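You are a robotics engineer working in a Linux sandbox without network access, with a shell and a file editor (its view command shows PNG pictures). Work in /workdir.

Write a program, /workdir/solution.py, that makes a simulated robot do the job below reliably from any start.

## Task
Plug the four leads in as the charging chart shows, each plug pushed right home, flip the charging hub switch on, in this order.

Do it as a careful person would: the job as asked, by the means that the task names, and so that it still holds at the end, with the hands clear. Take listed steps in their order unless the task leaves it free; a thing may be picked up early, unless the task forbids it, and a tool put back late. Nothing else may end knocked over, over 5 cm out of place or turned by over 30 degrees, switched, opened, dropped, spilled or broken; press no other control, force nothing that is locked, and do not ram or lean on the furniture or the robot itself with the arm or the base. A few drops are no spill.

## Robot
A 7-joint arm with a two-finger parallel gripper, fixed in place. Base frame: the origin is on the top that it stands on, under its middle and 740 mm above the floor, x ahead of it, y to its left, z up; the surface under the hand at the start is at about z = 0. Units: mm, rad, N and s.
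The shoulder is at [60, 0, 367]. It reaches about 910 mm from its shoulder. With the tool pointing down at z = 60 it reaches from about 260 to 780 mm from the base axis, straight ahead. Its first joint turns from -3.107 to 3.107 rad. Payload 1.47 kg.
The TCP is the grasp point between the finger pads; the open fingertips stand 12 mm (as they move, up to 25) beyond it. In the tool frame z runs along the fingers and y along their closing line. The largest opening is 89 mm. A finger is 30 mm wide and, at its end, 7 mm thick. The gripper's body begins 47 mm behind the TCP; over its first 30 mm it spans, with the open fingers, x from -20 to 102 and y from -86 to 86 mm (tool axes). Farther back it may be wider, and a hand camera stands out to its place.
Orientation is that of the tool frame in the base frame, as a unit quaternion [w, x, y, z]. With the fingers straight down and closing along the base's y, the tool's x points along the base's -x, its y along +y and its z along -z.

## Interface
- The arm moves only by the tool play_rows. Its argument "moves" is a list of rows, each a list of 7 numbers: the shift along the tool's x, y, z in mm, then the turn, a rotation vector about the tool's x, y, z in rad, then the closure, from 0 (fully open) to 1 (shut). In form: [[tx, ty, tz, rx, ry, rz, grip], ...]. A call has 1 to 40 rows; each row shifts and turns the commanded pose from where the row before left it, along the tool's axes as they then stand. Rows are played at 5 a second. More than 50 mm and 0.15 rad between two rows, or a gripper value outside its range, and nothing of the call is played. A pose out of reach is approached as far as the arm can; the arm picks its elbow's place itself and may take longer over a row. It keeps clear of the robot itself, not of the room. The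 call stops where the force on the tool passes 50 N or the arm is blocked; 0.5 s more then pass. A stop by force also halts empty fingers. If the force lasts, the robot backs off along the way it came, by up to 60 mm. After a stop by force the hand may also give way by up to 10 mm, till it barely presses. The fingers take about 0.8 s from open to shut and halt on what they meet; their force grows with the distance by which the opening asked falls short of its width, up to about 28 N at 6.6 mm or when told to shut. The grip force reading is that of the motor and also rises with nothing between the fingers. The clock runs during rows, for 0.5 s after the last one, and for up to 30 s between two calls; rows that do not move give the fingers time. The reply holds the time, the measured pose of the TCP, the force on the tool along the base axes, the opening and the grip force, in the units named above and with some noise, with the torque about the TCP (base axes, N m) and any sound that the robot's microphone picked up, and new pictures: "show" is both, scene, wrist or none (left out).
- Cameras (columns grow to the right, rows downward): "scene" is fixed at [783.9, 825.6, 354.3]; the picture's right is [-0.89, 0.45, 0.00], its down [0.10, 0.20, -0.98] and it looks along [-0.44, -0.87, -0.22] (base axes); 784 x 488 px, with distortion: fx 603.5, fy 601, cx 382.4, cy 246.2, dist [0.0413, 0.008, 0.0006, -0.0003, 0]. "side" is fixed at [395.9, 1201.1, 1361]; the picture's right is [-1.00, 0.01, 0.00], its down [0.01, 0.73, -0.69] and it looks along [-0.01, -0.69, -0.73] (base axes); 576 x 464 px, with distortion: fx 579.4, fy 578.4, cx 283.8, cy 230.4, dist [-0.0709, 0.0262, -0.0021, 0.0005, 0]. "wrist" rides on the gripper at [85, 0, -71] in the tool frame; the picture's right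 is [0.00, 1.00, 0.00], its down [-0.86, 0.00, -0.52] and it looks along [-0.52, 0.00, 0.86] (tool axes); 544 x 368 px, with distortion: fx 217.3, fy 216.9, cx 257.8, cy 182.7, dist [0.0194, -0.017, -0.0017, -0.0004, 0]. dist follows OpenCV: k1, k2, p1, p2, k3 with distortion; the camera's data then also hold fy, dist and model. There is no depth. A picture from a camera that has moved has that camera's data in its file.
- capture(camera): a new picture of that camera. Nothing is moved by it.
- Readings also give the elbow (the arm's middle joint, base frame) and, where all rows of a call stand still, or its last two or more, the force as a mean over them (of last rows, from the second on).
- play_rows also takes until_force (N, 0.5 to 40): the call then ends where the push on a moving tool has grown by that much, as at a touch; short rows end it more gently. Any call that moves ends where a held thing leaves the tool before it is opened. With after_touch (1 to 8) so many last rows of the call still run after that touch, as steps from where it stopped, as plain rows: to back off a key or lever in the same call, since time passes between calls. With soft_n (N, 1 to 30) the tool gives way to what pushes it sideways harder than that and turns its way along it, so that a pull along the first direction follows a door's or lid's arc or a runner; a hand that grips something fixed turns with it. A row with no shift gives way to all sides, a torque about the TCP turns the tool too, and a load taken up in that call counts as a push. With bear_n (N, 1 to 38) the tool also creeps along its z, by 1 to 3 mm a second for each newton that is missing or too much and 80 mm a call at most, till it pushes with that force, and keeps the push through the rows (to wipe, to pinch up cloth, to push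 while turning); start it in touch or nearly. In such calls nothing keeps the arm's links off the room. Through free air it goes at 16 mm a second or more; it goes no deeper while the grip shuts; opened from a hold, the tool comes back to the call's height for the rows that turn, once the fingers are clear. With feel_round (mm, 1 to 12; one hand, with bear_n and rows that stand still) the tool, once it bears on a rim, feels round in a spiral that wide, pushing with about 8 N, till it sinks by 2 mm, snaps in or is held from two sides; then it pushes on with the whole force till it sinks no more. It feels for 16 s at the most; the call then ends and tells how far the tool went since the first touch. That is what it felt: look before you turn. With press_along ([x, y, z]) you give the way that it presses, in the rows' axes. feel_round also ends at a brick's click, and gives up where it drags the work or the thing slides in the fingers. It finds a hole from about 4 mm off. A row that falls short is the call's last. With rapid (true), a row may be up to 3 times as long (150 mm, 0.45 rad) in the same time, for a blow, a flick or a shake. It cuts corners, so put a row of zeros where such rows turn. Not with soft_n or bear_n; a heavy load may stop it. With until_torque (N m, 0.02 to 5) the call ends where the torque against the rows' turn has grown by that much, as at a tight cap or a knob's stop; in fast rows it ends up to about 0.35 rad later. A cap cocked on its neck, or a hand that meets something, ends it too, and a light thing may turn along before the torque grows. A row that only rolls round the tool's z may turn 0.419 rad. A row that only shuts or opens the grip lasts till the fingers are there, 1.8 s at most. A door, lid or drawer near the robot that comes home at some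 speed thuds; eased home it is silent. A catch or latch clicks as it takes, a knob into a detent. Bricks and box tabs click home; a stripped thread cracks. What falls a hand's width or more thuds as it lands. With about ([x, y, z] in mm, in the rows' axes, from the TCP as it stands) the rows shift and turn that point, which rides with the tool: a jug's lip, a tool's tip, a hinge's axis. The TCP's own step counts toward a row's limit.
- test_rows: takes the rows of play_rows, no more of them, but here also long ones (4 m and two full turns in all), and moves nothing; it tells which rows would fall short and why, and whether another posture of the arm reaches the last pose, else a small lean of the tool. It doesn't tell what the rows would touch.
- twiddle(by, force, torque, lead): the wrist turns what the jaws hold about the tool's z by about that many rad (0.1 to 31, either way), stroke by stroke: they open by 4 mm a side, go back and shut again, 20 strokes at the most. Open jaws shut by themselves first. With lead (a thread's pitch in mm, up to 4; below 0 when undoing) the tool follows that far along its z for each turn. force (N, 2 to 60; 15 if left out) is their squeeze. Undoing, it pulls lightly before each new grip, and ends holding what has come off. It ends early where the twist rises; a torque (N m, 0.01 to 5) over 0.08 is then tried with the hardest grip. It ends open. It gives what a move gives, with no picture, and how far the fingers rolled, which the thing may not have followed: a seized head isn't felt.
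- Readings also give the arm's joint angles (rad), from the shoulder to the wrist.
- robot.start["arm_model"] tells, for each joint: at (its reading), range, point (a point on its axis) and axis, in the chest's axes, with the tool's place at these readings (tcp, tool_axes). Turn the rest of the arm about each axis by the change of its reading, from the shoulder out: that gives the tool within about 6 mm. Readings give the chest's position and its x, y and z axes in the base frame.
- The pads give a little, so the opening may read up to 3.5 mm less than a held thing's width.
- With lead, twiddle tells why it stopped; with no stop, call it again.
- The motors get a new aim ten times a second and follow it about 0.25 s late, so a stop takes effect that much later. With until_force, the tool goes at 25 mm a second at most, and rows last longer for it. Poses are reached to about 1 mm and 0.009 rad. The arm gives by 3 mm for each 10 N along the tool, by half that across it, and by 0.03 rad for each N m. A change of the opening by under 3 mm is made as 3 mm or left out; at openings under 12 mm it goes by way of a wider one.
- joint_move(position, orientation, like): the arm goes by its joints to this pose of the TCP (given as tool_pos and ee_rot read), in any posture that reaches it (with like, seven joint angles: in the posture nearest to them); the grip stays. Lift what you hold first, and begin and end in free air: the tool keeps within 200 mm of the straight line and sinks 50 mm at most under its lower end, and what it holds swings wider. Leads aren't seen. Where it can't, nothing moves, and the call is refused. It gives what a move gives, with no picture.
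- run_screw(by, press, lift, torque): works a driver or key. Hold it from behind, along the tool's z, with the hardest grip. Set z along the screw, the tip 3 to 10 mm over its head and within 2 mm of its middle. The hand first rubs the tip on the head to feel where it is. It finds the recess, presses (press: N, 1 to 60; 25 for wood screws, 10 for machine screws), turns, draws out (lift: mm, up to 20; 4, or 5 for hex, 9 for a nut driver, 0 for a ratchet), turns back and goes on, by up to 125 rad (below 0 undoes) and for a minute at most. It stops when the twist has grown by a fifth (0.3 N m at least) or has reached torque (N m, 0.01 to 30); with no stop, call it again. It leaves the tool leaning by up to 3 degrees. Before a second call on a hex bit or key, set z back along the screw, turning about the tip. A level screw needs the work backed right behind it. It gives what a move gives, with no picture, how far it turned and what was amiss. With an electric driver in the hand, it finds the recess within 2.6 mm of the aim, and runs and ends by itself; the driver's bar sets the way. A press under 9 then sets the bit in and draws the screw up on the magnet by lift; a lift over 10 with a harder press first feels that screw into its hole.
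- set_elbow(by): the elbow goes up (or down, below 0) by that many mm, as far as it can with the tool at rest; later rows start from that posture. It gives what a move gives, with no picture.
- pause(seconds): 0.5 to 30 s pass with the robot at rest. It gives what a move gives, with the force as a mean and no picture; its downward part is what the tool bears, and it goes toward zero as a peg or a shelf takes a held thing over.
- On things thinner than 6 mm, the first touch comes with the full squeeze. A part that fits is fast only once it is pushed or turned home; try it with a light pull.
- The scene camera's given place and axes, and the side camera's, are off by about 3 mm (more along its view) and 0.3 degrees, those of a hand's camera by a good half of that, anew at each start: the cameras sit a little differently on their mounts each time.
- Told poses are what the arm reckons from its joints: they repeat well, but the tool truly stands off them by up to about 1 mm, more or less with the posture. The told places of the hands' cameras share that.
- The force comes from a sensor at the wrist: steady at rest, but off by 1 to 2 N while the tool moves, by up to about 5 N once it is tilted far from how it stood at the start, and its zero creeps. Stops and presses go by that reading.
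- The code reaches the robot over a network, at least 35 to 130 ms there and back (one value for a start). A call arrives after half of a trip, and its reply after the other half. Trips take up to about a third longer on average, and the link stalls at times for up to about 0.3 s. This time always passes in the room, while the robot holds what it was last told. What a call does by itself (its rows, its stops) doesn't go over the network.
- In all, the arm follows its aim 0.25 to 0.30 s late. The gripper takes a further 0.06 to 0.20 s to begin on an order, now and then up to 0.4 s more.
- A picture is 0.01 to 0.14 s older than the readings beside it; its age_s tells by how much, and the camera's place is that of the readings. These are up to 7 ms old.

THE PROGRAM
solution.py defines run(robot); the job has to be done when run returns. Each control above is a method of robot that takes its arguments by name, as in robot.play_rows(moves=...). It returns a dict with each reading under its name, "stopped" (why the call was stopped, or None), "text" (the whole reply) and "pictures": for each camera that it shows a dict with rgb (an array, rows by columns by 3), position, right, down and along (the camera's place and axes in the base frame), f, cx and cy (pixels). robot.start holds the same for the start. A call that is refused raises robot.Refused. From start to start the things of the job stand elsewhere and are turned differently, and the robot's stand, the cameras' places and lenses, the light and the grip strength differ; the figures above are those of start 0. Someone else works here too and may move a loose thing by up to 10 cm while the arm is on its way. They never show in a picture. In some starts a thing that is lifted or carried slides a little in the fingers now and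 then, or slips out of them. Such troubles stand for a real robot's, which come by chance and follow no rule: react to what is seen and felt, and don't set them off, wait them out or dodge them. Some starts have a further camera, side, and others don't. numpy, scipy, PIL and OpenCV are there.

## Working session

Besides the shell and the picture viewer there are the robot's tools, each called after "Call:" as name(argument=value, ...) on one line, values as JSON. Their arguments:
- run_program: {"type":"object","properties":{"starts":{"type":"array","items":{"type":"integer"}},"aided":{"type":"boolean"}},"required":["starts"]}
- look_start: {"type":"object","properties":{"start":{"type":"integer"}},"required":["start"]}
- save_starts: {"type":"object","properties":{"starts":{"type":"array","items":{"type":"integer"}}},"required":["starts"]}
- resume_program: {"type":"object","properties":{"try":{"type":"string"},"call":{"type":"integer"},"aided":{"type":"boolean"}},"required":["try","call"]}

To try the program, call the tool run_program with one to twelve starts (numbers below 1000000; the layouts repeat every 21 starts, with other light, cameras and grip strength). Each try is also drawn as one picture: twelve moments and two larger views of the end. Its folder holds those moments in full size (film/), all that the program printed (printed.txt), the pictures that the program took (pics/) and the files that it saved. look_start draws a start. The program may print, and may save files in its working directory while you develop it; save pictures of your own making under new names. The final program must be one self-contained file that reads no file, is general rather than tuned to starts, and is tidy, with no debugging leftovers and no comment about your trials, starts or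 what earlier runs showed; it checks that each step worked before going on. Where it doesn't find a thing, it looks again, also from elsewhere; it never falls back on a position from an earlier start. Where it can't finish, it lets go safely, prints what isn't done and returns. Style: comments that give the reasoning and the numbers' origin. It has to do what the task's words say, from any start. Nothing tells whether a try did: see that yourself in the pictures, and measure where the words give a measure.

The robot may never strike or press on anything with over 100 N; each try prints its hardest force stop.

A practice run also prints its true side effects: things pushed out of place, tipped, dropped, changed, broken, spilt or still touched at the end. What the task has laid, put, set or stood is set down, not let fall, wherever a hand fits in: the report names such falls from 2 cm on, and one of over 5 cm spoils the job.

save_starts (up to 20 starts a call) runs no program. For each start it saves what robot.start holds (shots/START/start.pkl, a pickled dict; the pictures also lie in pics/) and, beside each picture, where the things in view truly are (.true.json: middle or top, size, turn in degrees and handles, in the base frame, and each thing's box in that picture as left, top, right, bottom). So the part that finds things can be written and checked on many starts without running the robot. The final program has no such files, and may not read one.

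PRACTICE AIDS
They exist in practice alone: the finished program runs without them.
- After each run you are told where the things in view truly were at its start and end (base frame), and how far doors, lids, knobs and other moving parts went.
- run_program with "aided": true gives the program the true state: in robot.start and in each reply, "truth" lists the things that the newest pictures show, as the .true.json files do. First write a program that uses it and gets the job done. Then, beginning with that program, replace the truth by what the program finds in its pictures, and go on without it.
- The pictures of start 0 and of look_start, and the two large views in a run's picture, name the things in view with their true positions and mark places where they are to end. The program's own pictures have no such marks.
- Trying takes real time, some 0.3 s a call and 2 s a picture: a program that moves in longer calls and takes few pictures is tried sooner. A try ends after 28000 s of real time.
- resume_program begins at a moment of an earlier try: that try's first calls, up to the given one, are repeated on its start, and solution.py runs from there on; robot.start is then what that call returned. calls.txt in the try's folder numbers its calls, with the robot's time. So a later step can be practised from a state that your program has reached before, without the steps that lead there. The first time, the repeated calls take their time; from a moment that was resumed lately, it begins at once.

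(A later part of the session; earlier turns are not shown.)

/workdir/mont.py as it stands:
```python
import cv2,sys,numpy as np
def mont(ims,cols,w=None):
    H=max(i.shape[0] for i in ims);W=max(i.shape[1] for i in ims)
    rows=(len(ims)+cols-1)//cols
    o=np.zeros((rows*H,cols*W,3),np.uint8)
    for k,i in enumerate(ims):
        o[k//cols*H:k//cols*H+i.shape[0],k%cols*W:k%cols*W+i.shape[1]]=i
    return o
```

```bash
cd /workdir; ls runs/003_start0 runs/003_start0/pics; cut -c1-400 runs/003_start0/printed.txt | head -120
```

```text
runs/003_start0:
calls.txt
film
film.png
log.pkl
pics
printed.txt
solution.py

runs/003_start0/pics:
000_scene.json
000_scene.png
000_side.json
000_side.png
000_wrist.json
000_wrist.png
002_wrist.json
002_wrist.png
003_wrist.json
003_wrist.png
005_wrist.json
005_wrist.png
008_wrist.json
008_wrist.png
012_wrist.json
012_wrist.png
015_wrist.json
015_wrist.png
018_wrist.json
018_wrist.png
020_wrist.json
020_wrist.png
024_wrist.json
024_wrist.png
026_wrist.json
026_wrist.png
029_wrist.json
029_wrist.png
032_wrist.json
032_wrist.png
046_wrist.json
046_wrist.png
049_wrist.json
049_wrist.png
051_wrist.json
051_wrist.png
055_wrist.json
055_wrist.png
057_wrist.json
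057_wrist.png
061_wrist.json
061_wrist.png
062_scene.json
062_scene.png
[{'name': 'teal lead', 'centre': [567.0, 221.0, 2.0], 'corners': [[546.0, 115.0, 6.0], [617.0, 299.0, 2.0], [588.0, 309.0, 2.0], [506.0, 132.0, 5.0]], 'top_z': 6.0}, {'name': 'teal wide plug', 'centre': [497.0, 111.0, 5.0], 'size': [17.0, 10.0, 49.0], 'yaw': 157.0, 'tilt': 90, 'foot_top_z': [0.0, 10.0]}, {'name': 'teal round plug', 'centre': [538.0, 94.0, 6.0], 'size': [11.0, 11.0, 50.0], 'yaw': 1
go [451.3 100.4 200. ] err [-0.09 -0.72 -0.1 ] [ 0.0029 -0.0034  0.005 ] [0.801, -0.012, -0.552, 2.459, -0.017, 0.695, -2.087] t 2.0 F [0.1, 0.1, -0.1]
time_s: 2.0
tool_pos: [451.2, 99.7, 199.9]
ee_rot: [0.001, 0.385, 0.923, -0.002]
force: [0.1, 0.1, -0.1]
wrist_torque: [-0.02, 0.01, 0.0]
finger_gap: 88.8
grip_force: 0.0
joint angles: [0.801, -0.012, -0.552, 2.459, -0.017, 0.695, -2.087]
elbow: [108.0, 9.9, 660.9]
joints allow a turn about the tool's z of: [5.061, -0.873]
chest position: [0.1, 0.0, 367.2]
chest axes: [[1.0, 0.0, 0.0], [0.0, 1.0, 0.0], [0.0, 0.0, 1.0]]
dict_keys(['stopped', 'text', 'taken', 'truth', 'pictures']) taken
go [486.6  65.1  60. ] err [-0.65  1.34 -0.3 ] [-0.0018  0.0008  0.0023] [0.578, 0.492, -0.361, 2.353, 0.492, 0.367, -2.564] t 3.5 F [0.1, 0.1, 0.3]
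go [486.6  65.1  60. ] err [ 0.45 -0.56  0.4 ] [-0.0063  0.0051  0.0024] [1.351, 0.833, -0.799, 2.531, 0.463, -0.079, -2.066] t 5.4 F [0.3, 0.1, -0.2]
go [486.6  65.1  60. ] err [-0.35  1.34  0.  ] [ 0.0048 -0.0041 -0.0058] [0.562, 0.487, -0.347, 2.353, 0.449, 0.361, -2.536] t 7.0 F [0.5, 0.0, -0.2]
go [479.2  73.5 100. ] err [-0.43 -1.17 -0.9 ] [-0.0018  0.0008  0.0031] [0.639, 0.353, -0.429, 2.405, 0.349, 0.435, -2.438] t 8.1 F [0.3, 0.3, -0.3]
go [571.5 220.6 100. ] err [1.2  1.27 0.3 ] [ 0.0063 -0.0004 -0.0077] [0.737, 0.667, -0.354, 1.854, 0.34, 0.688, -2.178] t 9.7 F [0.3, 0.0, -0.2]
go [592.7 199.4  50. ] err [-0.61 -1.11 -0.5 ] [-0.0011  0.0026  0.0031] [0.656, 0.803, -0.321, 1.787, 0.412, 0.618, -2.265] t 10.9 F [0.2, 0.2, 0.0]
go [585.  205.4 100. ] err [-0.53  0.73  0.4 ] [-0.0008 -0.0018  0.0023] [0.703, 0.677, -0.358, 1.836, 0.351, 0.691, -2.208] t 12.1 F [0.0, -0.1, 0.0]
go [642.2 291.3 100. ] err [ 0.69 -0.54  0.2 ] [ 0.0037 -0.0015  0.0031] [0.703, 0.941, -0.34, 1.349, 0.344, 0.913, -2.072] t 13.3 F [0.2, -0.3, -0.1]
go [663.4 270.1  50. ] err [-0.22  0.68 -1.  ] [-0.0074  0.0031 -0.0077] [0.623, 1.066, -0.298, 1.267, 0.354, 0.852, -2.124] t 14.5 F [0.1, 0.2, 0.0]
go [656.1 277.9 100. ] err [-1.03  0.03 -0.2 ] [ 0.0018 -0.0008  0.0023] [0.654, 0.955, -0.314, 1.316, 0.319, 0.922, -2.084] t 15.6 F [-0.1, 0.0, -0.6]
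go [338.2 -12.7 100. ] err [-0.75  0.82  0.8 ] [-0.0045 -0.0003  0.0023] [0.583, -0.038, -0.653, 2.929, -0.084, 0.241, -2.342] t 18.4 F [0.0, 0.1, 0.0]
go [359.4 -33.9  50. ] err [ 0.83 -0.17 -0.1 ] [ 0.004  -0.006  -0.0014] [0.258, 0.3, -0.209, 2.775, 0.648, 0.091, -2.943] t 19.5 F [0.3, 0.5, 0.0]
go [353.1 -27.  100. ] err [-0.03 -0.17  0.  ] [-0.0003  0.0045  0.0005] [0.511, 0.023, -0.59, 2.868, 0.061, 0.262, -2.496] t 20.7 F [0.0, -0.2, -0.1]
go [274.5 -76.4 100. ] err [-0.22  0.35 -0.2 ] [-0.0022  0.0052  0.0005] [0.166, -0.192, -0.686, 3.074, -0.494, 0.251, -2.386] t 21.9 F [0.0, -0.1, 0.0]
go [295.7 -97.6  50. ] err [ 0.97 -0.83  0.7 ] [ 0.004  -0.006   0.0005] [-0.3, 0.22, 0.035, 2.944, 0.436, -0.03, -3.06] t 23.8 F [0.1, -0.1, 0.2]
go [451.3 100.4 150. ] err [-0.49 -0.02  0.9 ] [0.0008 0.0018 0.0023] [0.358, 0.117, -0.103, 2.489, 0.026, 0.539, -2.124] t 26.0 F [-0.1, -0.2, 0.2]
orange wide plug 0 every row is in reach
orange wide plug 20 every row is in reach
orange wide plug 40 every row is in reach
orange wide plug 60 every row is in reach
orange wide plug 80 every row is in reach
red narrow plug 0 every row is in reach
red narrow plug 20 every row is in reach
red narrow plug 40 every row is in reach
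red narrow plug 60 would fall short: row 4 (row 4: joint 7 at its end (1 is at the shoulder); short by 24.0 mm and 0.227 rad; another posture of the arm reaches the last pose)
red narrow plug 80 would fall short: row 4, 5 (row 4: joint 7 at its end (1 is at the shoulder); short by 10.0 mm and 0.105 rad; another posture of the arm reaches the last pose)
go [485.3  83.4 105. ] err [ 0.42  0.32 -0.7 ] [ 0.0028 -0.0006  0.    ] [0.438, 0.332, -0.227, 2.377, 0.175, 0.449, -1.103] t 29.0 F [-0.1, 0.1, 0.3]
go [369. 250. 105.] err [-0.3 -0.5  0.1] [-0.0054  0.0048  0.0007] [0.949, 0.244, -0.246, 2.519, 0.141, 0.386, 0.077] t 30.9 F [-0.3, -0.1, 0.6]
go [369. 250.  35.] err [ 0.2  0.6 -0.7] [ 0.0049 -0.0029 -0.0013] [0.862, 0.487, -0.127, 2.464, 0.325, 0.206, -0.075] t 31.9 F [0.0, 0.5, 0.3]
go [316.5 220.9  30. ] err [-0.02 -0.81  0.8 ] [-0.0015  0.0058 -0.0013] [0.855, 0.415, -0.061, 2.665, 0.367, 0.061, -0.075] t 33.0 F [0.2, 0.1, 0.1]
go [327. 176. 105.] err [-0.6  0.2 -0.5] [-0.0059 -0.0008 -0.0037] [1.042, 0.066, -0.435, 2.784, 0.082, 0.3, 0.246] t 34.2 F [-0.1, 0.3, -0.1]
go [298.2 167.7  30. ] err [ 0.14  0.87 -0.3 ] [0.002  0.0003 0.0045] [0.71, 0.374, 0.045, 2.791, 0.578, -0.028, -0.101] t 35.4 F [0.2, 0.1, 0.0]
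go [327. 176.  30.] err [ 0.6 -0.1  0.1] [0.002  0.0003 0.0045] [0.752, 0.4, -0.051, 2.705, 0.532, 0.042, -0.103] t 36.3 F [-0.3, 0.2, 0.1]
go [327. 176. 105.] err [-1.  -0.2 -0.1] [ 0.0017  0.0023 -0.0057] [1.105, 0.063, -0.497, 2.791, 0.11, 0.295, 0.22] t 37.4 F [-0.1, 0.2, 0.0]
time_s: 40.0
tool_pos: [326.3, 175.7, 104.9]
ee_rot: [0.0, 0.99, 0.141, -0.001]
force: [0.0, 0.1, -0.1]
mean force: [0.09, 0.13, -0.03]
wrist_torque: [-0.02, 0.01, 0.0]
finger_gap: 0.0
grip_force: 22.1
joint angles: [1.103, 0.065, -0.496, 2.787, 0.106, 0.3, 0.223]
elbow: [111.9, 47.0, 656.0]
joints allow a turn about the tool's z of: [3.491, -3.316]
chest position: [0.1, 0.0, 367.2]
chest axes: [[1.0, 0.0, 0.0], [0.0, 1.0, 0.0], [0.0, 0.0, 1.0]]
go [400. 380.  60.] err [-0.3  0.4 -0.4] [-0.0017 -0.0023 -0.0057] [1.14, 0.637, -0.284, 2.053, 0.356, 0.501, 0.309] t 42.1 F [0.2, 0.1, 0.2]
go [400. 380.  30.] err [0.4 0.  0.4] [ 0.0003 -0.002   0.0045] [1.11, 0.712, -0.25, 2.028, 0.384, 0.445, 0.295] t 44.5 F [0.4, 0.1, -0.1]
STOP stopped in row 4: the force on the tool changed by as much as was asked; the commanded pose now lies on the row's line, as far along as the tool got
go [400. 380.   0.] err [ 0.9  0.7 25.1] [0.     0.     0.0045] [1.105, 0.726, -0.243, 2.021, 0.387, 0.438, 0.293] t 45.8 F [-0.4, 0.0, 1.1]
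1.0 time_s: 45.8
tool_pos: [400.9, 380.7, 25.1]
ee_rot: [0.0, 0.991, 0.137, 0.0]
force: [-0.4, 0.0, 1.1]
wrist_torque: [-0.05, 0.0, 0.0]
finger_gap: 0.0
grip_force: 22.3
joint angles: [1.105, 0.726, -0.243, 2.021, 0.387, 0.438, 0.293]
elbow: [176.0, 202.0, 552.0]
joints allow a turn about the tool's z of: [3.142, -4.363]
chest position: [0.1, 0.0, 367.2]
chest axes: [[1.0, 0.0, 0.0], [0.0, 1.0, 0.0], [0.0, 0.0, 1.0]]
stopped in row 4: the force on the tool changed by as much as was asked; the commanded pose now lies on the row's line, as far along as the tool got
go [400. 380.  40.] err [-1.1 -0.7  0. ] [ 0.0003 -0.002  -0.0057] [1.117, 0.682, -0.257, 2.046, 0.37, 0.459, 0.297] t 46.6 F [0.2, 0.1, -0.2]
go [400. 380.  30.] err [0.9 0.3 0.1] [0.     0.     0.0045] [1.107, 0.712, -0.246, 2.028, 0.379, 0.445, 0.297] t 49.4 F [0.4, 0.5, 0.0]
STOP stopped in row 3: the force on the tool changed by as much as was asked; the commanded pose now lies on the row's line, as far along as the tool got
go [400. 380.   0.] err [ 0.9  0.5 26.3] [0.     0.     0.0045] [1.103, 0.723, -0.241, 2.025, 0.382, 0.436, 0.295] t 50.7 F [0.1, 0.0, 0.5]
0.85 time_s: 50.7
tool_pos: [400.9, 380.5, 26.3]
ee_rot: [0.0, 0.991, 0.137, 0.0]
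force: [0.1, 0.0, 0.5]
wrist_torque: [0.01, 0.0, 0.01]
finger_gap: 12.9
grip_force: 0.0
joint angles: [1.103, 0.723, -0.241, 2.025, 0.382, 0.436, 0.295]
elbow: [175.8, 201.1, 553.1]
joints allow a turn about the tool's z of: [3.142, -4.363]
chest position: [0.1, 0.0, 367.2]
chest axes: [[1.0, 0.0, 0.0], [0.0, 1.0, 0.0], [0.0, 0.0, 1.0]]
stopped in row 3: the force on the tool changed by as much as was asked; the commanded pose now lies on the row's line, as far along as the tool got
go [400. 380.  40.] err [-1.   0.  -0.6] [ 0.      0.     -0.0057] [1.114, 0.684, -0.253, 2.042, 0.367, 0.457, 0.3] t 51.7 F [0.2, 0.4, 0.0]
go [400. 380.  30.] err [ 0.7 -0.3  0.8] [0.     0.     0.0022] [1.103, 0.709, -0.243, 2.032, 0.375, 0.443, 0.3] t 54.3 F [0.2, 0.2, 0.1]
STOP stopped in row 4: the force on the tool changed by as much as was asked; the commanded pose now lies on the row's line, as far along as the tool got
go [400. 380.   0.] err [ 0.7 -0.4 26. ] [0.     0.     0.0022] [1.098, 0.721, -0.237, 2.026, 0.379, 0.435, 0.297] t 55.6 F [-0.1, 0.1, 0.7]
0.7 time_s: 55.6
tool_pos: [400.7, 379.6, 26.0]
ee_rot: [0.0, 0.99, 0.138, 0.0]
force: [-0.1, 0.1, 0.7]
wrist_torque: [-0.05, 0.02, 0.0]
finger_gap: 26.6
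grip_force: 0.1
joint angles: [1.098, 0.721, -0.237, 2.026, 0.379, 0.435, 0.297]
elbow: [175.9, 201.1, 553.0]
joints allow a turn about the tool's z of: [3.142, -4.363]
chest position: [0.1, 0.0, 367.2]
chest axes: [[1.0, 0.0, 0.0], [0.0, 1.0, 0.0], [0.0, 0.0, 1.0]]
stopped in row 4: the force on the tool changed by as much as was asked; the commanded pose now lies on the row's line, as far along as the tool got
go [400. 380.  40.] err [-1.1 -0.3  0.2] [ 0.0003 -0.002   0.0022] [1.112, 0.682, -0.251, 2.044, 0.365, 0.459, 0.309] t 56.4 F [0.2, 0.1, -0.2]
go [400. 380.  30.] err [ 0.8 -0.5 -0.7] [0.     0.     0.0022] [1.1, 0.712, -0.239, 2.03, 0.372, 0.44, 0.302] t 59.2 F [0.2, 0.2, -0.1]
STOP stopped in row 4: the force on the tool changed by as much as was asked; the commanded pose now lies on the row's line, as far along as the tool got
go [400. 380.   0.] err [ 0.7  0.  24.6] [0.     0.     0.0022] [1.094, 0.724, -0.232, 2.025, 0.375, 0.433, 0.3] t 60.5 F [-0.3, 0.2, 0.6]
0.5 time_s: 60.5
tool_pos: [400.7, 380.0, 24.6]
ee_rot: [0.0, 0.99, 0.138, 0.0]
```

```bash
cd /workdir; cat > showlog.py <<'E'
import pickle,sys,cv2,numpy as np
from mont import mont
def show(run,names,out,box=None,scale=1,cols=3):
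    L=pickle.load(open(f'{run}/log.pkl','rb'));ims=[]
    for e in L:
        if names is None or e[0] in names:
            im=e[1]['rgb'][...,::-1].copy()
            if box: im=im[box[1]:box[3],box[0]:box[2]]
            im=cv2.resize(im,None,fx=scale,fy=scale,interpolation=cv2.INTER_CUBIC)
            cv2.putText(im,e[0],(3,14),0,.5,(0,255,255),1); ims.append(im)
    cv2.imwrite(out,mont(ims,cols))
E
python3 -c "
from showlog import *
show('runs/003_start0',['hub_hi','hub_lo','hub_lo_t','d220lo','d320lo','d-110lo','d-200lo','d220hi','shut'],'v/a.png')
show('runs/003_start0',['pw_lo','pw_lo2','ow_front','ow_front2'],'v/b.png',(130,100,390,330),2.5,2)
"
```

```text
(no output)
```

View /workdir/v/a.png

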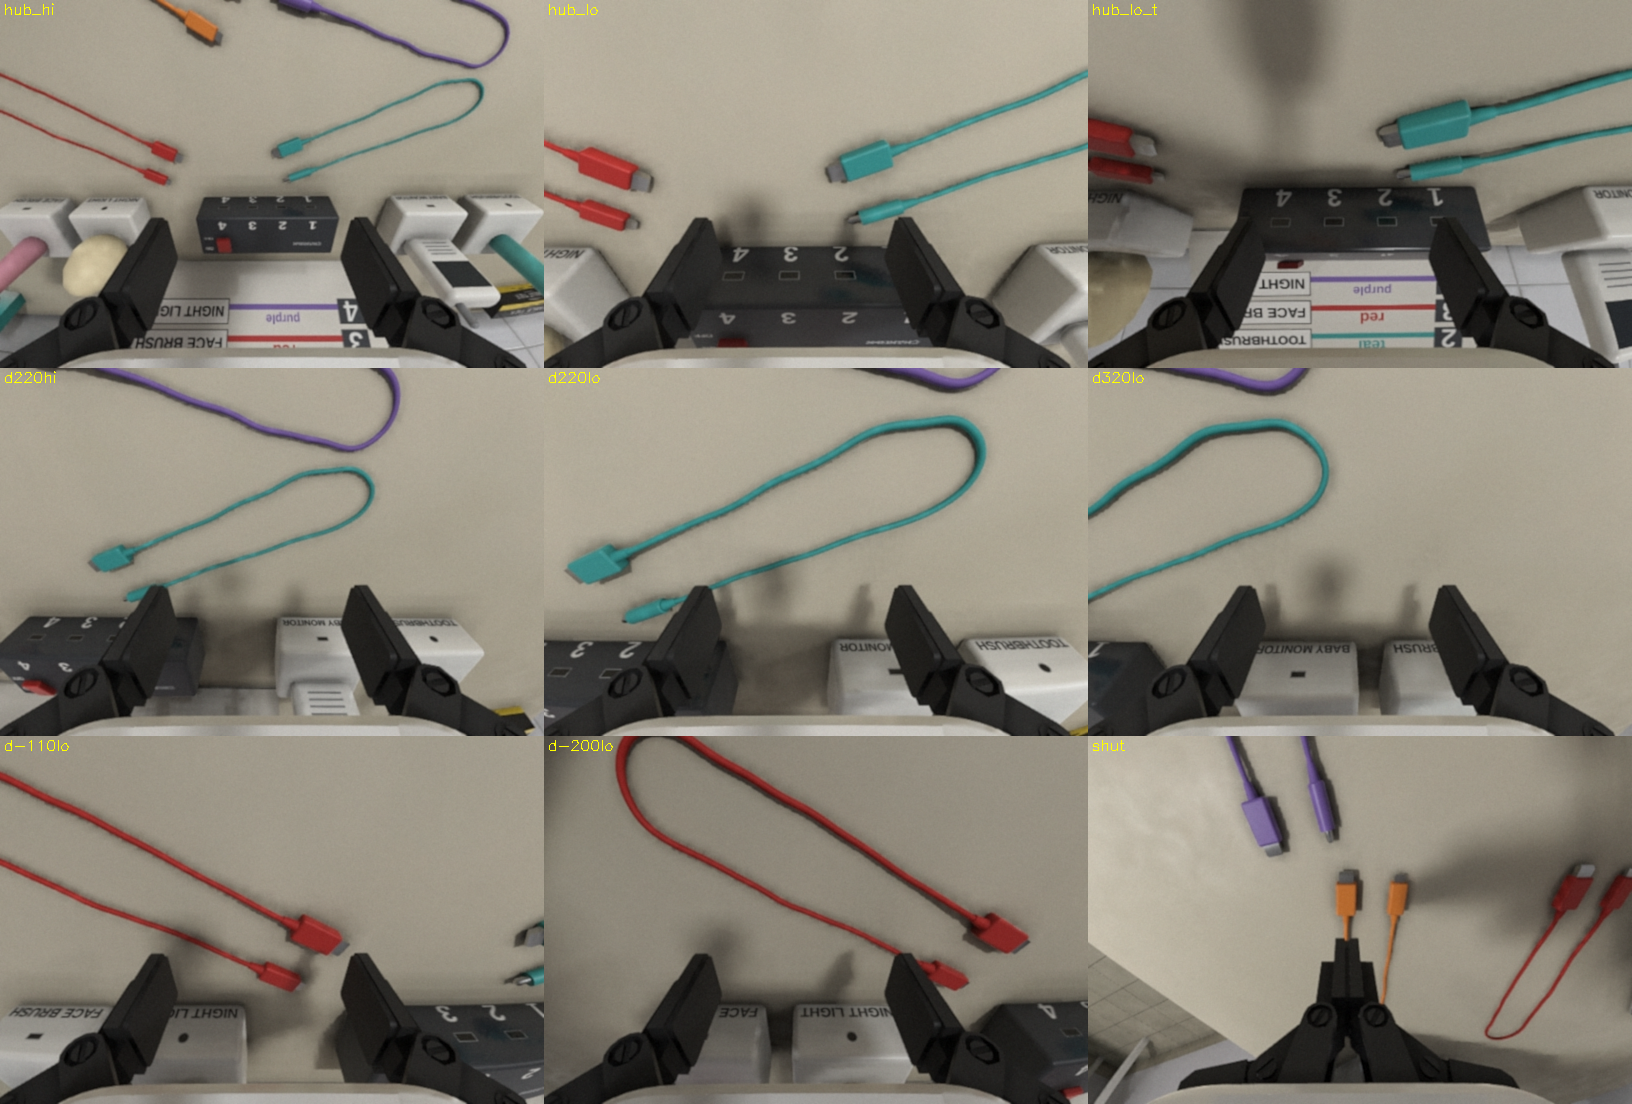

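View /workdir/v/b.png

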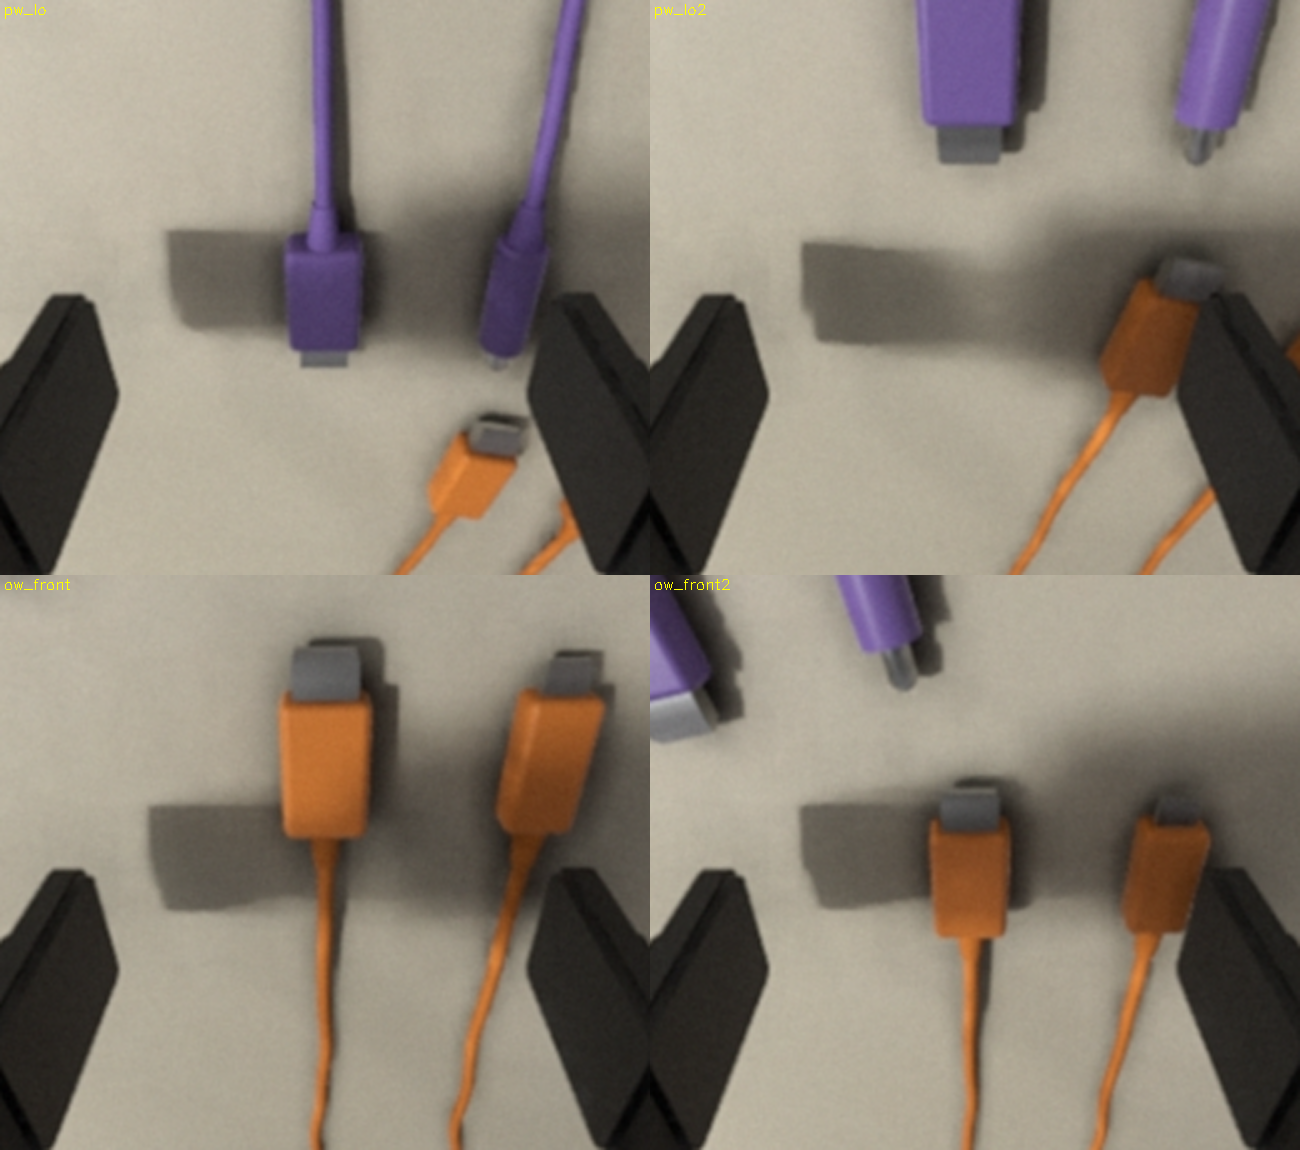

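```bash
cd /workdir; cat > lib0.py <<'E'
import numpy as np, cv2, pickle, time
from scipy.spatial.transform import Rotation as Rot

def rot_of(q): return Rot.from_quat([q[1],q[2],q[3],q[0]]).as_matrix()
def down(yaw,pitch=0.0):
    """tool pointing down, -x of the tool along yaw; pitch>0 leans the fingers forward"""
    R0=np.array([[-1.,0,0],[0,1,0],[0,0,-1]])
    return Rot.from_euler('z',yaw).as_matrix()@Rot.from_euler('y',-pitch).as_matrix()@R0
class Cam:
    def __init__(s,pic):
        s.rgb=pic['rgb']; s.p=np.array(pic['position'],float)
        R=np.array([pic['right'],pic['down'],pic['along']],float); u,_,v=np.linalg.svd(R); s.R=u@v
        s.f,s.fy,s.cx,s.cy=pic['f'],pic.get('fy',pic['f']),pic['cx'],pic['cy']; s.d=np.array(pic.get('dist',[0]*5),float)
        s.K=np.array([[s.f,0,s.cx],[0,s.fy,s.cy],[0,0,1]])
    def px(s,P):
        q=(np.asarray(P,float)-s.p)@s.R.T; z=np.maximum(q[...,2],1e-3); x=q[...,0]/z; y=q[...,1]/z
        r=np.minimum(x*x+y*y,2.6); k1,k2,p1,p2,k3=s.d; g=1+r*(k1+r*(k2+r*k3))
        return np.stack([s.f*(x*g+2*p1*x*y+p2*(r+2*x*x))+s.cx, s.fy*(y*g+p1*(r+2*y*y)+2*p2*x*y)+s.cy],-1)
    def ray(s,uv):
        uv=np.asarray(uv,float); n=cv2.undistortPointsIter(uv.reshape(-1,1,2),s.K,s.d,None,None,(3,30,1e-7)).reshape(uv.shape)
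        d=np.concatenate([n,np.ones(n.shape[:-1]+(1,))],-1)@s.R
        return d/np.linalg.norm(d,axis=-1,keepdims=True)
    def hit(s,uv,p0,n):
        d=s.ray(uv); t=((np.asarray(p0)-s.p)@n)/(d@n); return s.p+d*t[...,None]
    def ortho(s,o,a,b,ra,rb,res):
        A=np.arange(ra[0],ra[1],res);B=np.arange(rb[0],rb[1],res)
        P=np.asarray(o)+A[None,:,None]*np.asarray(a)+B[:,None,None]*np.asarray(b)
        m=s.px(P).astype(np.float32); return cv2.remap(s.rgb,m[...,0],m[...,1],cv2.INTER_CUBIC)
class Arm:
    def __init__(s,robot):
        s.r=robot; s.take(robot.start); s.grip=0.0; s.log=[]; s.cp=s.p.copy(); s.cR=s.R.copy()
    def take(s,rep):
        s.rep=rep; s.p=np.array(rep['tool_pos'],float); s.R=rot_of(rep['ee_rot']); return rep
    def rows(s,p,R,step=40,turn=0.12,grip=None):
        p0=s.cp; R0=s.cR
        g=s.grip if grip is None else grip
        rv=Rot.from_matrix(R0.T@R).as_rotvec(); d=np.array(p)-p0
        n=int(max(1,np.ceil(np.linalg.norm(d)/step),np.ceil(np.linalg.norm(rv)/turn)))
        out=[];Rk=R0
        for k in range(n):
            out.append([*map(float,Rk.T@d/n),*map(float,rv/n),g]); Rk=Rk@Rot.from_rotvec(rv/n).as_matrix()
        return out
    def play(s,rows,**k):
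        s.take(s.r.play_rows(moves=rows,**k))
        for r in rows:
            s.cp=s.cp+s.cR@np.array(r[:3]); s.cR=s.cR@Rot.from_rotvec(r[3:6]).as_matrix()
        if s.rep['stopped'] or 'bear_n' in k or 'soft_n' in k:
            print('STOP',s.rep['stopped']); s.cp=s.p.copy(); s.cR=s.R.copy()
        return s.rep
    def go(s,p,R,step=40,turn=0.12,**k):
        s.play(s.rows(p,R,step,turn),**k)
        print('go',np.round(p,1),'err',np.round(s.p-p,2),np.round(Rot.from_matrix(R.T@s.R).as_rotvec(),4),s.rep['joint angles'],'t',s.rep['time_s'],'F',s.rep['force'])
        return s.rep
    def hand(s,g,n=5,**k):
        s.grip=g; return s.play([[0,0,0,0,0,0,g]]*n,**k)
    def snap(s,name,cam='wrist'):
        r=s.r.capture(camera=cam); pic=r['pictures'][cam]
        s.log.append((name,pic,s.p.copy(),s.R.copy(),r.get('truth'),s.rep['finger_gap']))
        pickle.dump(s.log,open('log.pkl','wb')); s.truth=r.get('truth')
        return pic
def truth(rep,name):
    t=rep['truth'] if isinstance(rep,dict) else rep
    for x in t:
        if x['name']==name: return x
U=np.array([.70711,.70711,0]);N=np.array([-.70711,.70711,0]);Z=np.array([0,0,1.])
E
cat > t2.py <<'E'
def run(robot):
    a=Arm(robot)
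    sw=np.array(truth(robot.start,'charging hub switch')['centre']); sw[2]=0
    Y=-np.pi/4
    a.go(sw+50*U+150*N+200*Z,down(Y))
    for u in (50,320,415,-130,-220):
        a.go(sw+u*U+130*N+130*Z,down(Y)); a.snap(f'd{u}hi')
        a.go(sw+u*U+90*N+55*Z,down(Y)); a.snap(f'd{u}lo')
        a.go(sw+u*U+90*N+55*Z,down(Y,.45)); a.snap(f'd{u}t')
        a.go(sw+u*U+130*N+130*Z,down(Y))
    a.go(sw+50*U+150*N+250*Z,down(Y,.5)); a.snap('chart')
    a.go(sw+50*U+60*N+120*Z,down(Y)); a.snap('top')
    a.go(sw+50*U+150*N+250*Z,down(Y))
    # side view of hand
    c=Cam(robot.start['pictures']['scene'])
    p=np.array([560,420,200.]); v=p-c.p; yaw=np.arctan2(v[1],v[0])+np.pi/2
    a.hand(0.85)
    a.go(p,down(yaw)); a.snap('hand_side','scene')
    a.go(p,down(yaw-np.pi/2)); a.snap('hand_front','scene')
    # small steps
    a.go(sw+50*U+120*N+100*Z,down(Y))
    a.go(sw+50*U+120*N+60*Z,down(Y))
    for d in (U,-U,Z,-Z,N):
        for k in range(6):
            a.go(a.cp+0.3*d,a.cR)
E
cat lib0.py t2.py > solution.py
```

```text
(no output)
```

Call:
run_program(starts=[0], aided=true)

```text
start 0: the program ran to its end; ended at 81 s after 78 calls; force stops 0; side effects: none; picture: runs/004_start0/film.png
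truly, at the start (base frame, mm): teal lead middle [567.0, 221.0, 2.0]; teal wide plug middle [497.0, 111.0, 5.0], turned 157.0 degrees; teal round plug middle [538.0, 94.0, 6.0], turned 157.0 degrees; orange lead middle [209.0, 119.0, 2.0]; orange wide plug middle [327.0, 176.0, 5.0], turned -74.0 degrees; orange narrow plug middle [338.0, 133.0, 5.0], turned -74.0 degrees; purple lead middle [492.0, 293.0, 2.0]; purple wide plug middle [369.0, 250.0, 5.0], turned 119.0 degrees; purple round plug middle [390.0, 211.0, 6.0], turned 119.0 degrees; red lead middle [267.0, -65.0, 2.0]; red wide plug middle [384.0, -8.0, 5.0], turned -74.0 degrees; red narrow plug middle [395.0, -51.0, 5.0], turned -74.0 degrees; charging hub switch middle [522.0, -41.0, 56.0], turned to -0.0 degrees (shut 0.0, open 20.0)
truly, at the end (base frame, mm): teal lead middle [567.0, 221.0, 2.0]; teal wide plug middle [497.0, 111.0, 5.0], turned 157.0 degrees; teal round plug middle [538.0, 94.0, 6.0], turned 157.0 degrees; orange lead middle [209.0, 119.0, 2.0]; orange wide plug middle [327.0, 176.0, 5.0], turned -74.0 degrees; orange narrow plug middle [338.0, 133.0, 5.0], turned -74.0 degrees; purple lead middle [492.0, 293.0, 2.0]; purple wide plug middle [369.0, 250.0, 5.0], turned 119.0 degrees; purple round plug middle [390.0, 211.0, 6.0], turned 119.0 degrees; red lead middle [267.0, -65.0, 2.0]; red wide plug middle [384.0, -8.0, 5.0], turned -74.0 degrees; red narrow plug middle [395.0, -51.0, 5.0], turned -74.0 degrees; charging hub switch middle [522.0, -41.0, 56.0], turned to -0.0 degrees (shut 0.0, open 20.0); charging chart middle [687.0, -150.0, 133.0], turned -136.0 degrees
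truly, parts that move: charging hub switch turns from 0 (shut) to 20 (open) degrees: -0 at the start, -0 to -0 on the way, -0 at the end
 [0.2, 0.1, 0.0]
go [472.5  79.2  60.9] err [-86.7  -61.01  66.1 ] [-0.0048  0.0041  0.0685] [-2.452, -0.469, 2.325, 2.262, -2.538, -0.634, 0.276] t 69.0 F [0.3, 0.3, -0.1]
go [472.5  79.2  61.2] err [-86.7  -61.01  65.8 ] [-0.0048  0.0041  0.0685] [-2.452, -0.469, 2.325, 2.262, -2.538, -0.634, 0.276] t 69.8 F [0.2, 0.2, -0.1]
go [472.5  79.2  61.5] err [-87.   -60.81  66.5 ] [-0.0048  0.0041  0.0685] [-2.449, -0.468, 2.321, 2.262, -2.539, -0.637, 0.279] t 70.6 F [0.4, 0.0, -0.3]
go [472.5  79.2  61.8] err [-87.   -60.91  66.2 ] [-0.0048  0.0041  0.0685] [-2.449, -0.468, 2.321, 2.262, -2.539, -0.637, 0.278] t 71.4 F [0.3, -0.1, -0.2]
go [472.5  79.2  61.5] err [-87.   -60.91  66.5 ] [-0.0048  0.0041  0.0685] [-2.449, -0.468, 2.321, 2.262, -2.539, -0.637, 0.278] t 72.2 F [0.4, -0.1, -0.2]
go [472.5  79.2  61.2] err [-87.   -60.91  66.8 ] [-0.0048  0.0041  0.0685] [-2.449, -0.468, 2.321, 2.262, -2.539, -0.637, 0.278] t 73.0 F [0.4, 0.0, -0.3]
go [472.5  79.2  60.9] err [-87.   -61.01  66.  ] [-0.0048  0.0041  0.0685] [-2.452, -0.471, 2.323, 2.262, -2.536, -0.634, 0.274] t 73.8 F [0.4, -0.1, 0.0]
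go [472.5  79.2  60.6] err [-87.   -60.91  66.4 ] [-0.0048  0.0041  0.0685] [-2.45, -0.471, 2.323, 2.262, -2.536, -0.634, 0.276] t 74.6 F [0.4, -0.1, 0.0]
go [472.5  79.2  60.3] err [-87.   -61.01  66.7 ] [-0.0048  0.0041  0.0685] [-2.45, -0.471, 2.323, 2.262, -2.536, -0.634, 0.276] t 75.5 F [0.4, -0.2, 0.0]
go [472.5  79.2  60. ] err [-87.   -60.91  65.7 ] [-0.0048  0.0041  0.0685] [-2.454, -0.473, 2.327, 2.262, -2.532, -0.632, 0.272] t 76.3 F [0.3, 0.0, 0.1]
go [472.3  79.4  60. ] err [-86.79 -61.02  65.7 ] [-0.0048  0.0041  0.0685] [-2.454, -0.473, 2.327, 2.262, -2.532, -0.632, 0.272] t 77.1 F [0.4, 0.1, 0.2]
go [472.1  79.6  60. ] err [-86.58 -61.23  65.7 ] [-0.0048  0.0041  0.0685] [-2.454, -0.473, 2.327, 2.262, -2.532, -0.632, 0.272] t 77.9 F [0.3, 0.0, 0.1]
go [471.9  79.8  60. ] err [-86.97 -61.05  65.8 ] [-0.0048  0.0041  0.0685] [-2.45, -0.471, 2.325, 2.265, -2.532, -0.63, 0.272] t 78.7 F [0.2, 0.0, -0.1]
go [471.7  80.1  60. ] err [-86.75 -61.36  65.8 ] [-0.0048  0.0041  0.0685] [-2.45, -0.471, 2.325, 2.265, -2.532, -0.63, 0.272] t 79.5 F [0.0, 0.1, 0.0]
go [471.4  80.3  60. ] err [-86.54 -61.57  65.8 ] [-0.0048  0.0041  0.0685] [-2.45, -0.471, 2.325, 2.265, -2.532, -0.63, 0.272] t 80.3 F [0.0, 0.1, 0.0]
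go [471.2  80.5  60. ] err [-86.33 -61.78  65.8 ] [-0.0048  0.0041  0.0685] [-2.45, -0.471, 2.325, 2.265, -2.532, -0.63, 0.272] t 81.1 F [0.0, 0.1, -0.1]
```

```bash
cd /workdir; cut -c1-200 runs/004_start0/printed.txt | head -42; python3 -c "
from showlog import *
show('runs/004_start0',['d50t','d320t','d415t','d-130t','d-220t','chart'],'v/a.png')
show('runs/004_start0',['hand_side','hand_front'],'v/b.png')
L=pickle.load(open('runs/004_start0/log.pkl','rb'))
for e in L:
    if e[0]=='chart': print([t for t in e[4] if 'chart' in t['name']])
"
```

```text
go [451.3 100.4 200. ] err [-0.09 -0.72 -0.1 ] [ 0.0029 -0.0034  0.005 ] [0.801, -0.012, -0.552, 2.459, -0.017, 0.695, -2.087] t 2.0 F [0.1, 0.1, -0.1]
go [465.4  86.3 130. ] err [-0.03 -0.28 -0.2 ] [ 0.0029 -0.0034  0.0023] [0.73, 0.232, -0.497, 2.449, 0.223, 0.497, -2.307] t 3.0 F [0.5, 0.2, -0.5]
go [493.7  58.   55. ] err [-0.02 -0.4   0.  ] [-0.0018  0.0008  0.0005] [0.538, 0.517, -0.346, 2.325, 0.496, 0.367, -2.59] t 4.3 F [0.1, 0.0, 0.2]
go [493.7  58.   55. ] err [ 0.18 -0.4   0.3 ] [-0.0022 -0.0005  0.0047] [1.115, 0.703, -0.689, 2.492, 0.424, -0.035, -2.201] t 5.8 F [0.3, 0.4, -0.2]
go [465.4  86.3 130. ] err [-0.43  0.52  0.1 ] [-0.0045 -0.0003 -0.0014] [0.984, 0.276, -0.737, 2.447, 0.384, 0.517, -2.429] t 7.2 F [0.5, 0.2, 0.0]
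go [656.4 277.2 130. ] err [-0.15 -0.6  -0.5 ] [-0.0026 -0.0011  0.0005] [0.766, 0.942, -0.496, 1.309, 0.473, 1.002, -2.164] t 9.4 F [-0.1, 0.1, 0.0]
go [684.6 248.9  55. ] err [0.56 0.88 0.5 ] [-0.0026 -0.0011  0.0005] [0.665, 1.14, -0.464, 1.164, 0.524, 0.946, -2.222] t 11.5 F [0.2, 0.4, 0.0]
go [684.6 248.9  55. ] err [ 0.76 -0.72 -0.6 ] [ 0.0017 -0.0003  0.0019] [0.995, 1.19, -0.716, 1.384, 0.344, 0.656, -1.93] t 13.8 F [0.0, 0.4, -0.3]
go [656.4 277.2 130. ] err [ 0.85 -0.1   0.7 ] [-0.0023 -0.0055  0.0005] [0.782, 0.951, -0.52, 1.304, 0.492, 1.011, -2.173] t 15.4 F [0.3, -0.1, 0.1]
go [723.5 344.4 130. ] err [-17.63 -17.37  -0.2 ] [ 0.0018 -0.0008  0.0005] [0.562, 1.381, -0.445, 0.429, 0.445, 1.374, -1.979] t 16.9 F [-0.1, 0.3, 0.1]
go [751.8 316.1  55. ] err [-41.31   4.31  58.7 ] [-0.0008 -0.0018 -0.0014] [0.541, 1.419, -0.431, 0.403, 0.436, 1.354, -1.984] t 18.5 F [-0.1, 0.1, 0.1]
go [751.8 316.1  55. ] err [-41.21   3.31  58.  ] [0.0011 0.0024 0.0039] [0.88, 1.234, -0.627, 0.963, 0.175, 0.963, -1.787] t 20.8 F [0.2, -0.1, 0.3]
go [723.5 344.4 130. ] err [-41.13   3.93  58.4 ] [-0.006  -0.004   0.0005] [0.654, 1.133, -0.382, 0.728, 0.354, 1.321, -1.96] t 22.3 F [0.0, 0.3, -0.2]
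go [338.2 -41.  130. ] err [-41.55   4.4   57.  ] [-0.0071 -0.0014  0.0005] [0.414, -0.728, -0.71, 2.988, -0.614, 0.843, -2.077] t 25.9 F [0.4, 0.2, 0.1]
go [366.4 -69.3  55. ] err [-41.24   3.48  57.3 ] [-0.0037  0.0015  0.0005] [0.682, -0.175, -1.059, 2.927, -0.466, 0.333, -2.283] t 27.1 F [0.2, 0.2, 0.4]
go [366.4 -69.3  55. ] err [-41.24   4.18  57.5 ] [ 0.0002 -0.0039  0.0022] [0.312, -0.122, -0.63, 2.943, -1.984, 0.291, -0.74] t 28.7 F [0.3, 0.1, 0.0]
go [338.2 -41.  130. ] err [-41.75   4.5   57.2 ] [-0.006  -0.004  -0.0014] [0.459, -0.756, -0.763, 2.983, -0.665, 0.869, -2.04] t 30.2 F [0.0, 0.0, 0.3]
go [ 274.5 -104.6  130. ] err [-41.61   4.74  57.3 ] [-0.0052 -0.0022  0.0031] [0.077, -1.072, -0.831, 3.086, -0.806, 1.103, -2.323] t 31.4 F [0.0, 0.3, -0.1]
go [ 302.8 -132.9   55. ] err [-41.3    4.42  57.2 ] [-0.0018  0.0008  0.0031] [0.415, -0.447, -1.292, 2.985, -1.014, 0.51, -2.25] t 32.8 F [0.2, 0.4, 0.2]
go [ 302.8 -132.9   55. ] err [-41.5    3.72  56.9 ] [-0.0007  0.0007 -0.0002] [0.246, -0.445, -1.251, 3.089, -2.274, 0.394, -1.182] t 34.5 F [0.0, 0.2, 0.0]
go [ 274.5 -104.6  130. ] err [-41.71   4.44  57.4 ] [-0.0034 -0.0029  0.0005] [-1.904, -0.468, 1.093, 2.712, -2.513, -0.759, -0.559] t 37.4 F [0.2, 0.3, 0.3]
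go [451.3 100.4 250. ] err [-40.99   4.48  57.5 ] [ 0.0033 -0.0019  0.0043] [-1.401, -1.222, 1.175, 2.18, -2.215, -1.187, 0.271] t 39.8 F [0.4, 0.2, -0.1]
go [514.9  36.8 120. ] err [-41.23   4.22  57.7 ] [-0.0029  0.0034  0.0005] [-2.168, -1.052, 1.754, 1.936, -2.012, -1.244, -0.052] t 42.2 F [0.1, 0.4, 0.1]
go [451.3 100.4 250. ] err [-40.39   4.18  56.9 ] [-0.0037  0.0015  0.0005] [-1.766, -0.878, 1.433, 1.983, -2.255, -1.412, 0.187] t 44.5 F [0.3, 0.2, -0.1]
go [560. 420. 200.] err [-66.1 -67.9  68.3] [-0.0049 -0.0029  0.0588] [-2.295, -1.243, 2.023, 0.461, -2.112, -1.67, 0.997] t 49.5 F [0.4, 0.3, 0.1]
go [560. 420. 200.] err [-66.6 -67.9  68. ] [-0.0038  0.0024  0.0675] [-2.269, -1.234, 1.997, 0.511, -2.098, -1.662, 2.552] t 53.0 F [0.1, 0.1, -0.1]
go [472.5  79.2 100. ] err [-87.   -61.41  66.2 ] [-0.0066  0.0049  0.064 ] [-2.368, -0.38, 2.253, 2.236, -2.67, -0.714, 0.405] t 56.0 F [0.4, 0.1, 0.1]
go [472.5  79.2  60. ] err [-87.   -60.91  65.9 ] [-0.004   0.006   0.0685] [-2.456, -0.473, 2.328, 2.26, -2.536, -0.634, 0.276] t 56.8 F [0.1, 0.1, 0.3]
go [472.7  79.4  60. ] err [-87.21 -61.02  66.1 ] [-0.0048  0.0041  0.0685] [-2.456, -0.471, 2.33, 2.262, -2.536, -0.632, 0.276] t 57.6 F [0.2, 0.1, 0.4]
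go [472.9  79.6  60. ] err [-87.43 -61.23  66.1 ] [-0.0048  0.0041  0.0685] [-2.456, -0.471, 2.33, 2.262, -2.536, -0.632, 0.276] t 58.4 F [0.1, 0.0, 0.2]
go [473.1  79.8  60. ] err [-87.14 -60.75  65.9 ] [-0.0048  0.0041  0.0685] [-2.454, -0.473, 2.33, 2.26, -2.536, -0.634, 0.278] t 59.2 F [0.2, 0.1, 0.2]
go [473.4  80.1  60. ] err [-87.35 -61.06  65.9 ] [-0.0048  0.0041  0.0685] [-2.454, -0.473, 2.33, 2.26, -2.536, -0.634, 0.278] t 60.0 F [0.1, 0.0, 0.1]
go [473.6  80.3  60. ] err [-86.66 -61.47  66.  ] [-0.0066  0.0049  0.0685] [-2.457, -0.475, 2.33, 2.257, -2.534, -0.635, 0.276] t 60.9 F [0.3, 0.1, -0.1]
go [473.8  80.5  60. ] err [-86.78 -61.68  66.  ] [-0.0048  0.0041  0.0685] [-2.456, -0.475, 2.33, 2.257, -2.534, -0.635, 0.276] t 61.7 F [0.3, 0.2, 0.1]
go [473.6  80.3  60. ] err [-86.56 -61.47  66.  ] [-0.0048  0.0041  0.0685] [-2.456, -0.475, 2.33, 2.257, -2.534, -0.635, 0.276] t 62.5 F [0.3, 0.2, 0.0]
go [473.4  80.1  60. ] err [-86.35 -61.26  66.  ] [-0.0048  0.0041  0.0685] [-2.456, -0.475, 2.33, 2.257, -2.534, -0.635, 0.276] t 63.3 F [0.2, 0.1, 0.1]
go [473.1  79.8  60. ] err [-86.14 -61.05  66.  ] [-0.0048  0.0041  0.0685] [-2.456, -0.475, 2.33, 2.257, -2.534, -0.635, 0.276] t 64.1 F [0.3, 0.0, 0.0]
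go [472.9  79.6  60. ] err [-87.23 -61.43  65.8 ] [-0.0048  0.0041  0.0685] [-2.456, -0.471, 2.328, 2.262, -2.534, -0.632, 0.274] t 64.9 F [0.1, 0.2, -0.2]
go [472.7  79.4  60. ] err [-87.11 -61.22  65.8 ] [-0.0048  0.0041  0.0685] [-2.456, -0.471, 2.328, 2.262, -2.534, -0.632, 0.274] t 65.7 F [0.2, 0.3, -0.1]
go [472.5  79.2  60. ] err [-86.9  -61.01  65.7 ] [-0.0048  0.0041  0.0685] [-2.456, -0.471, 2.328, 2.262, -2.534, -0.632, 0.274] t 66.5 F [0.1, 0.3, -0.2]
go [472.5  79.2  60.3] err [-86.9  -61.01  65.5 ] [-0.0048  0.0041  0.0685] [-2.456, -0.471, 2.328, 2.262, -2.534, -0.632, 0.274] t 67.3 F [0.1, 0.2, -0.2]
go [472.5  79.2  60.6] err [-86.7  -60.91  66.5 ] [-0.0048  0.0041  0.0685] [-2.452, -0.469, 2.325, 2.262, -2.538, -0.634, 0.276] t 68.2 F [0.2, 0.1, 0.0]
[{'name': 'charging chart', 'centre': [687.0, -150.0, 133.0], 'size': [420.0, 193.0, 265.0], 'yaw': -136.0, 'tilt': 0, 'foot_top_z': [0.0, 265.0]}]
```

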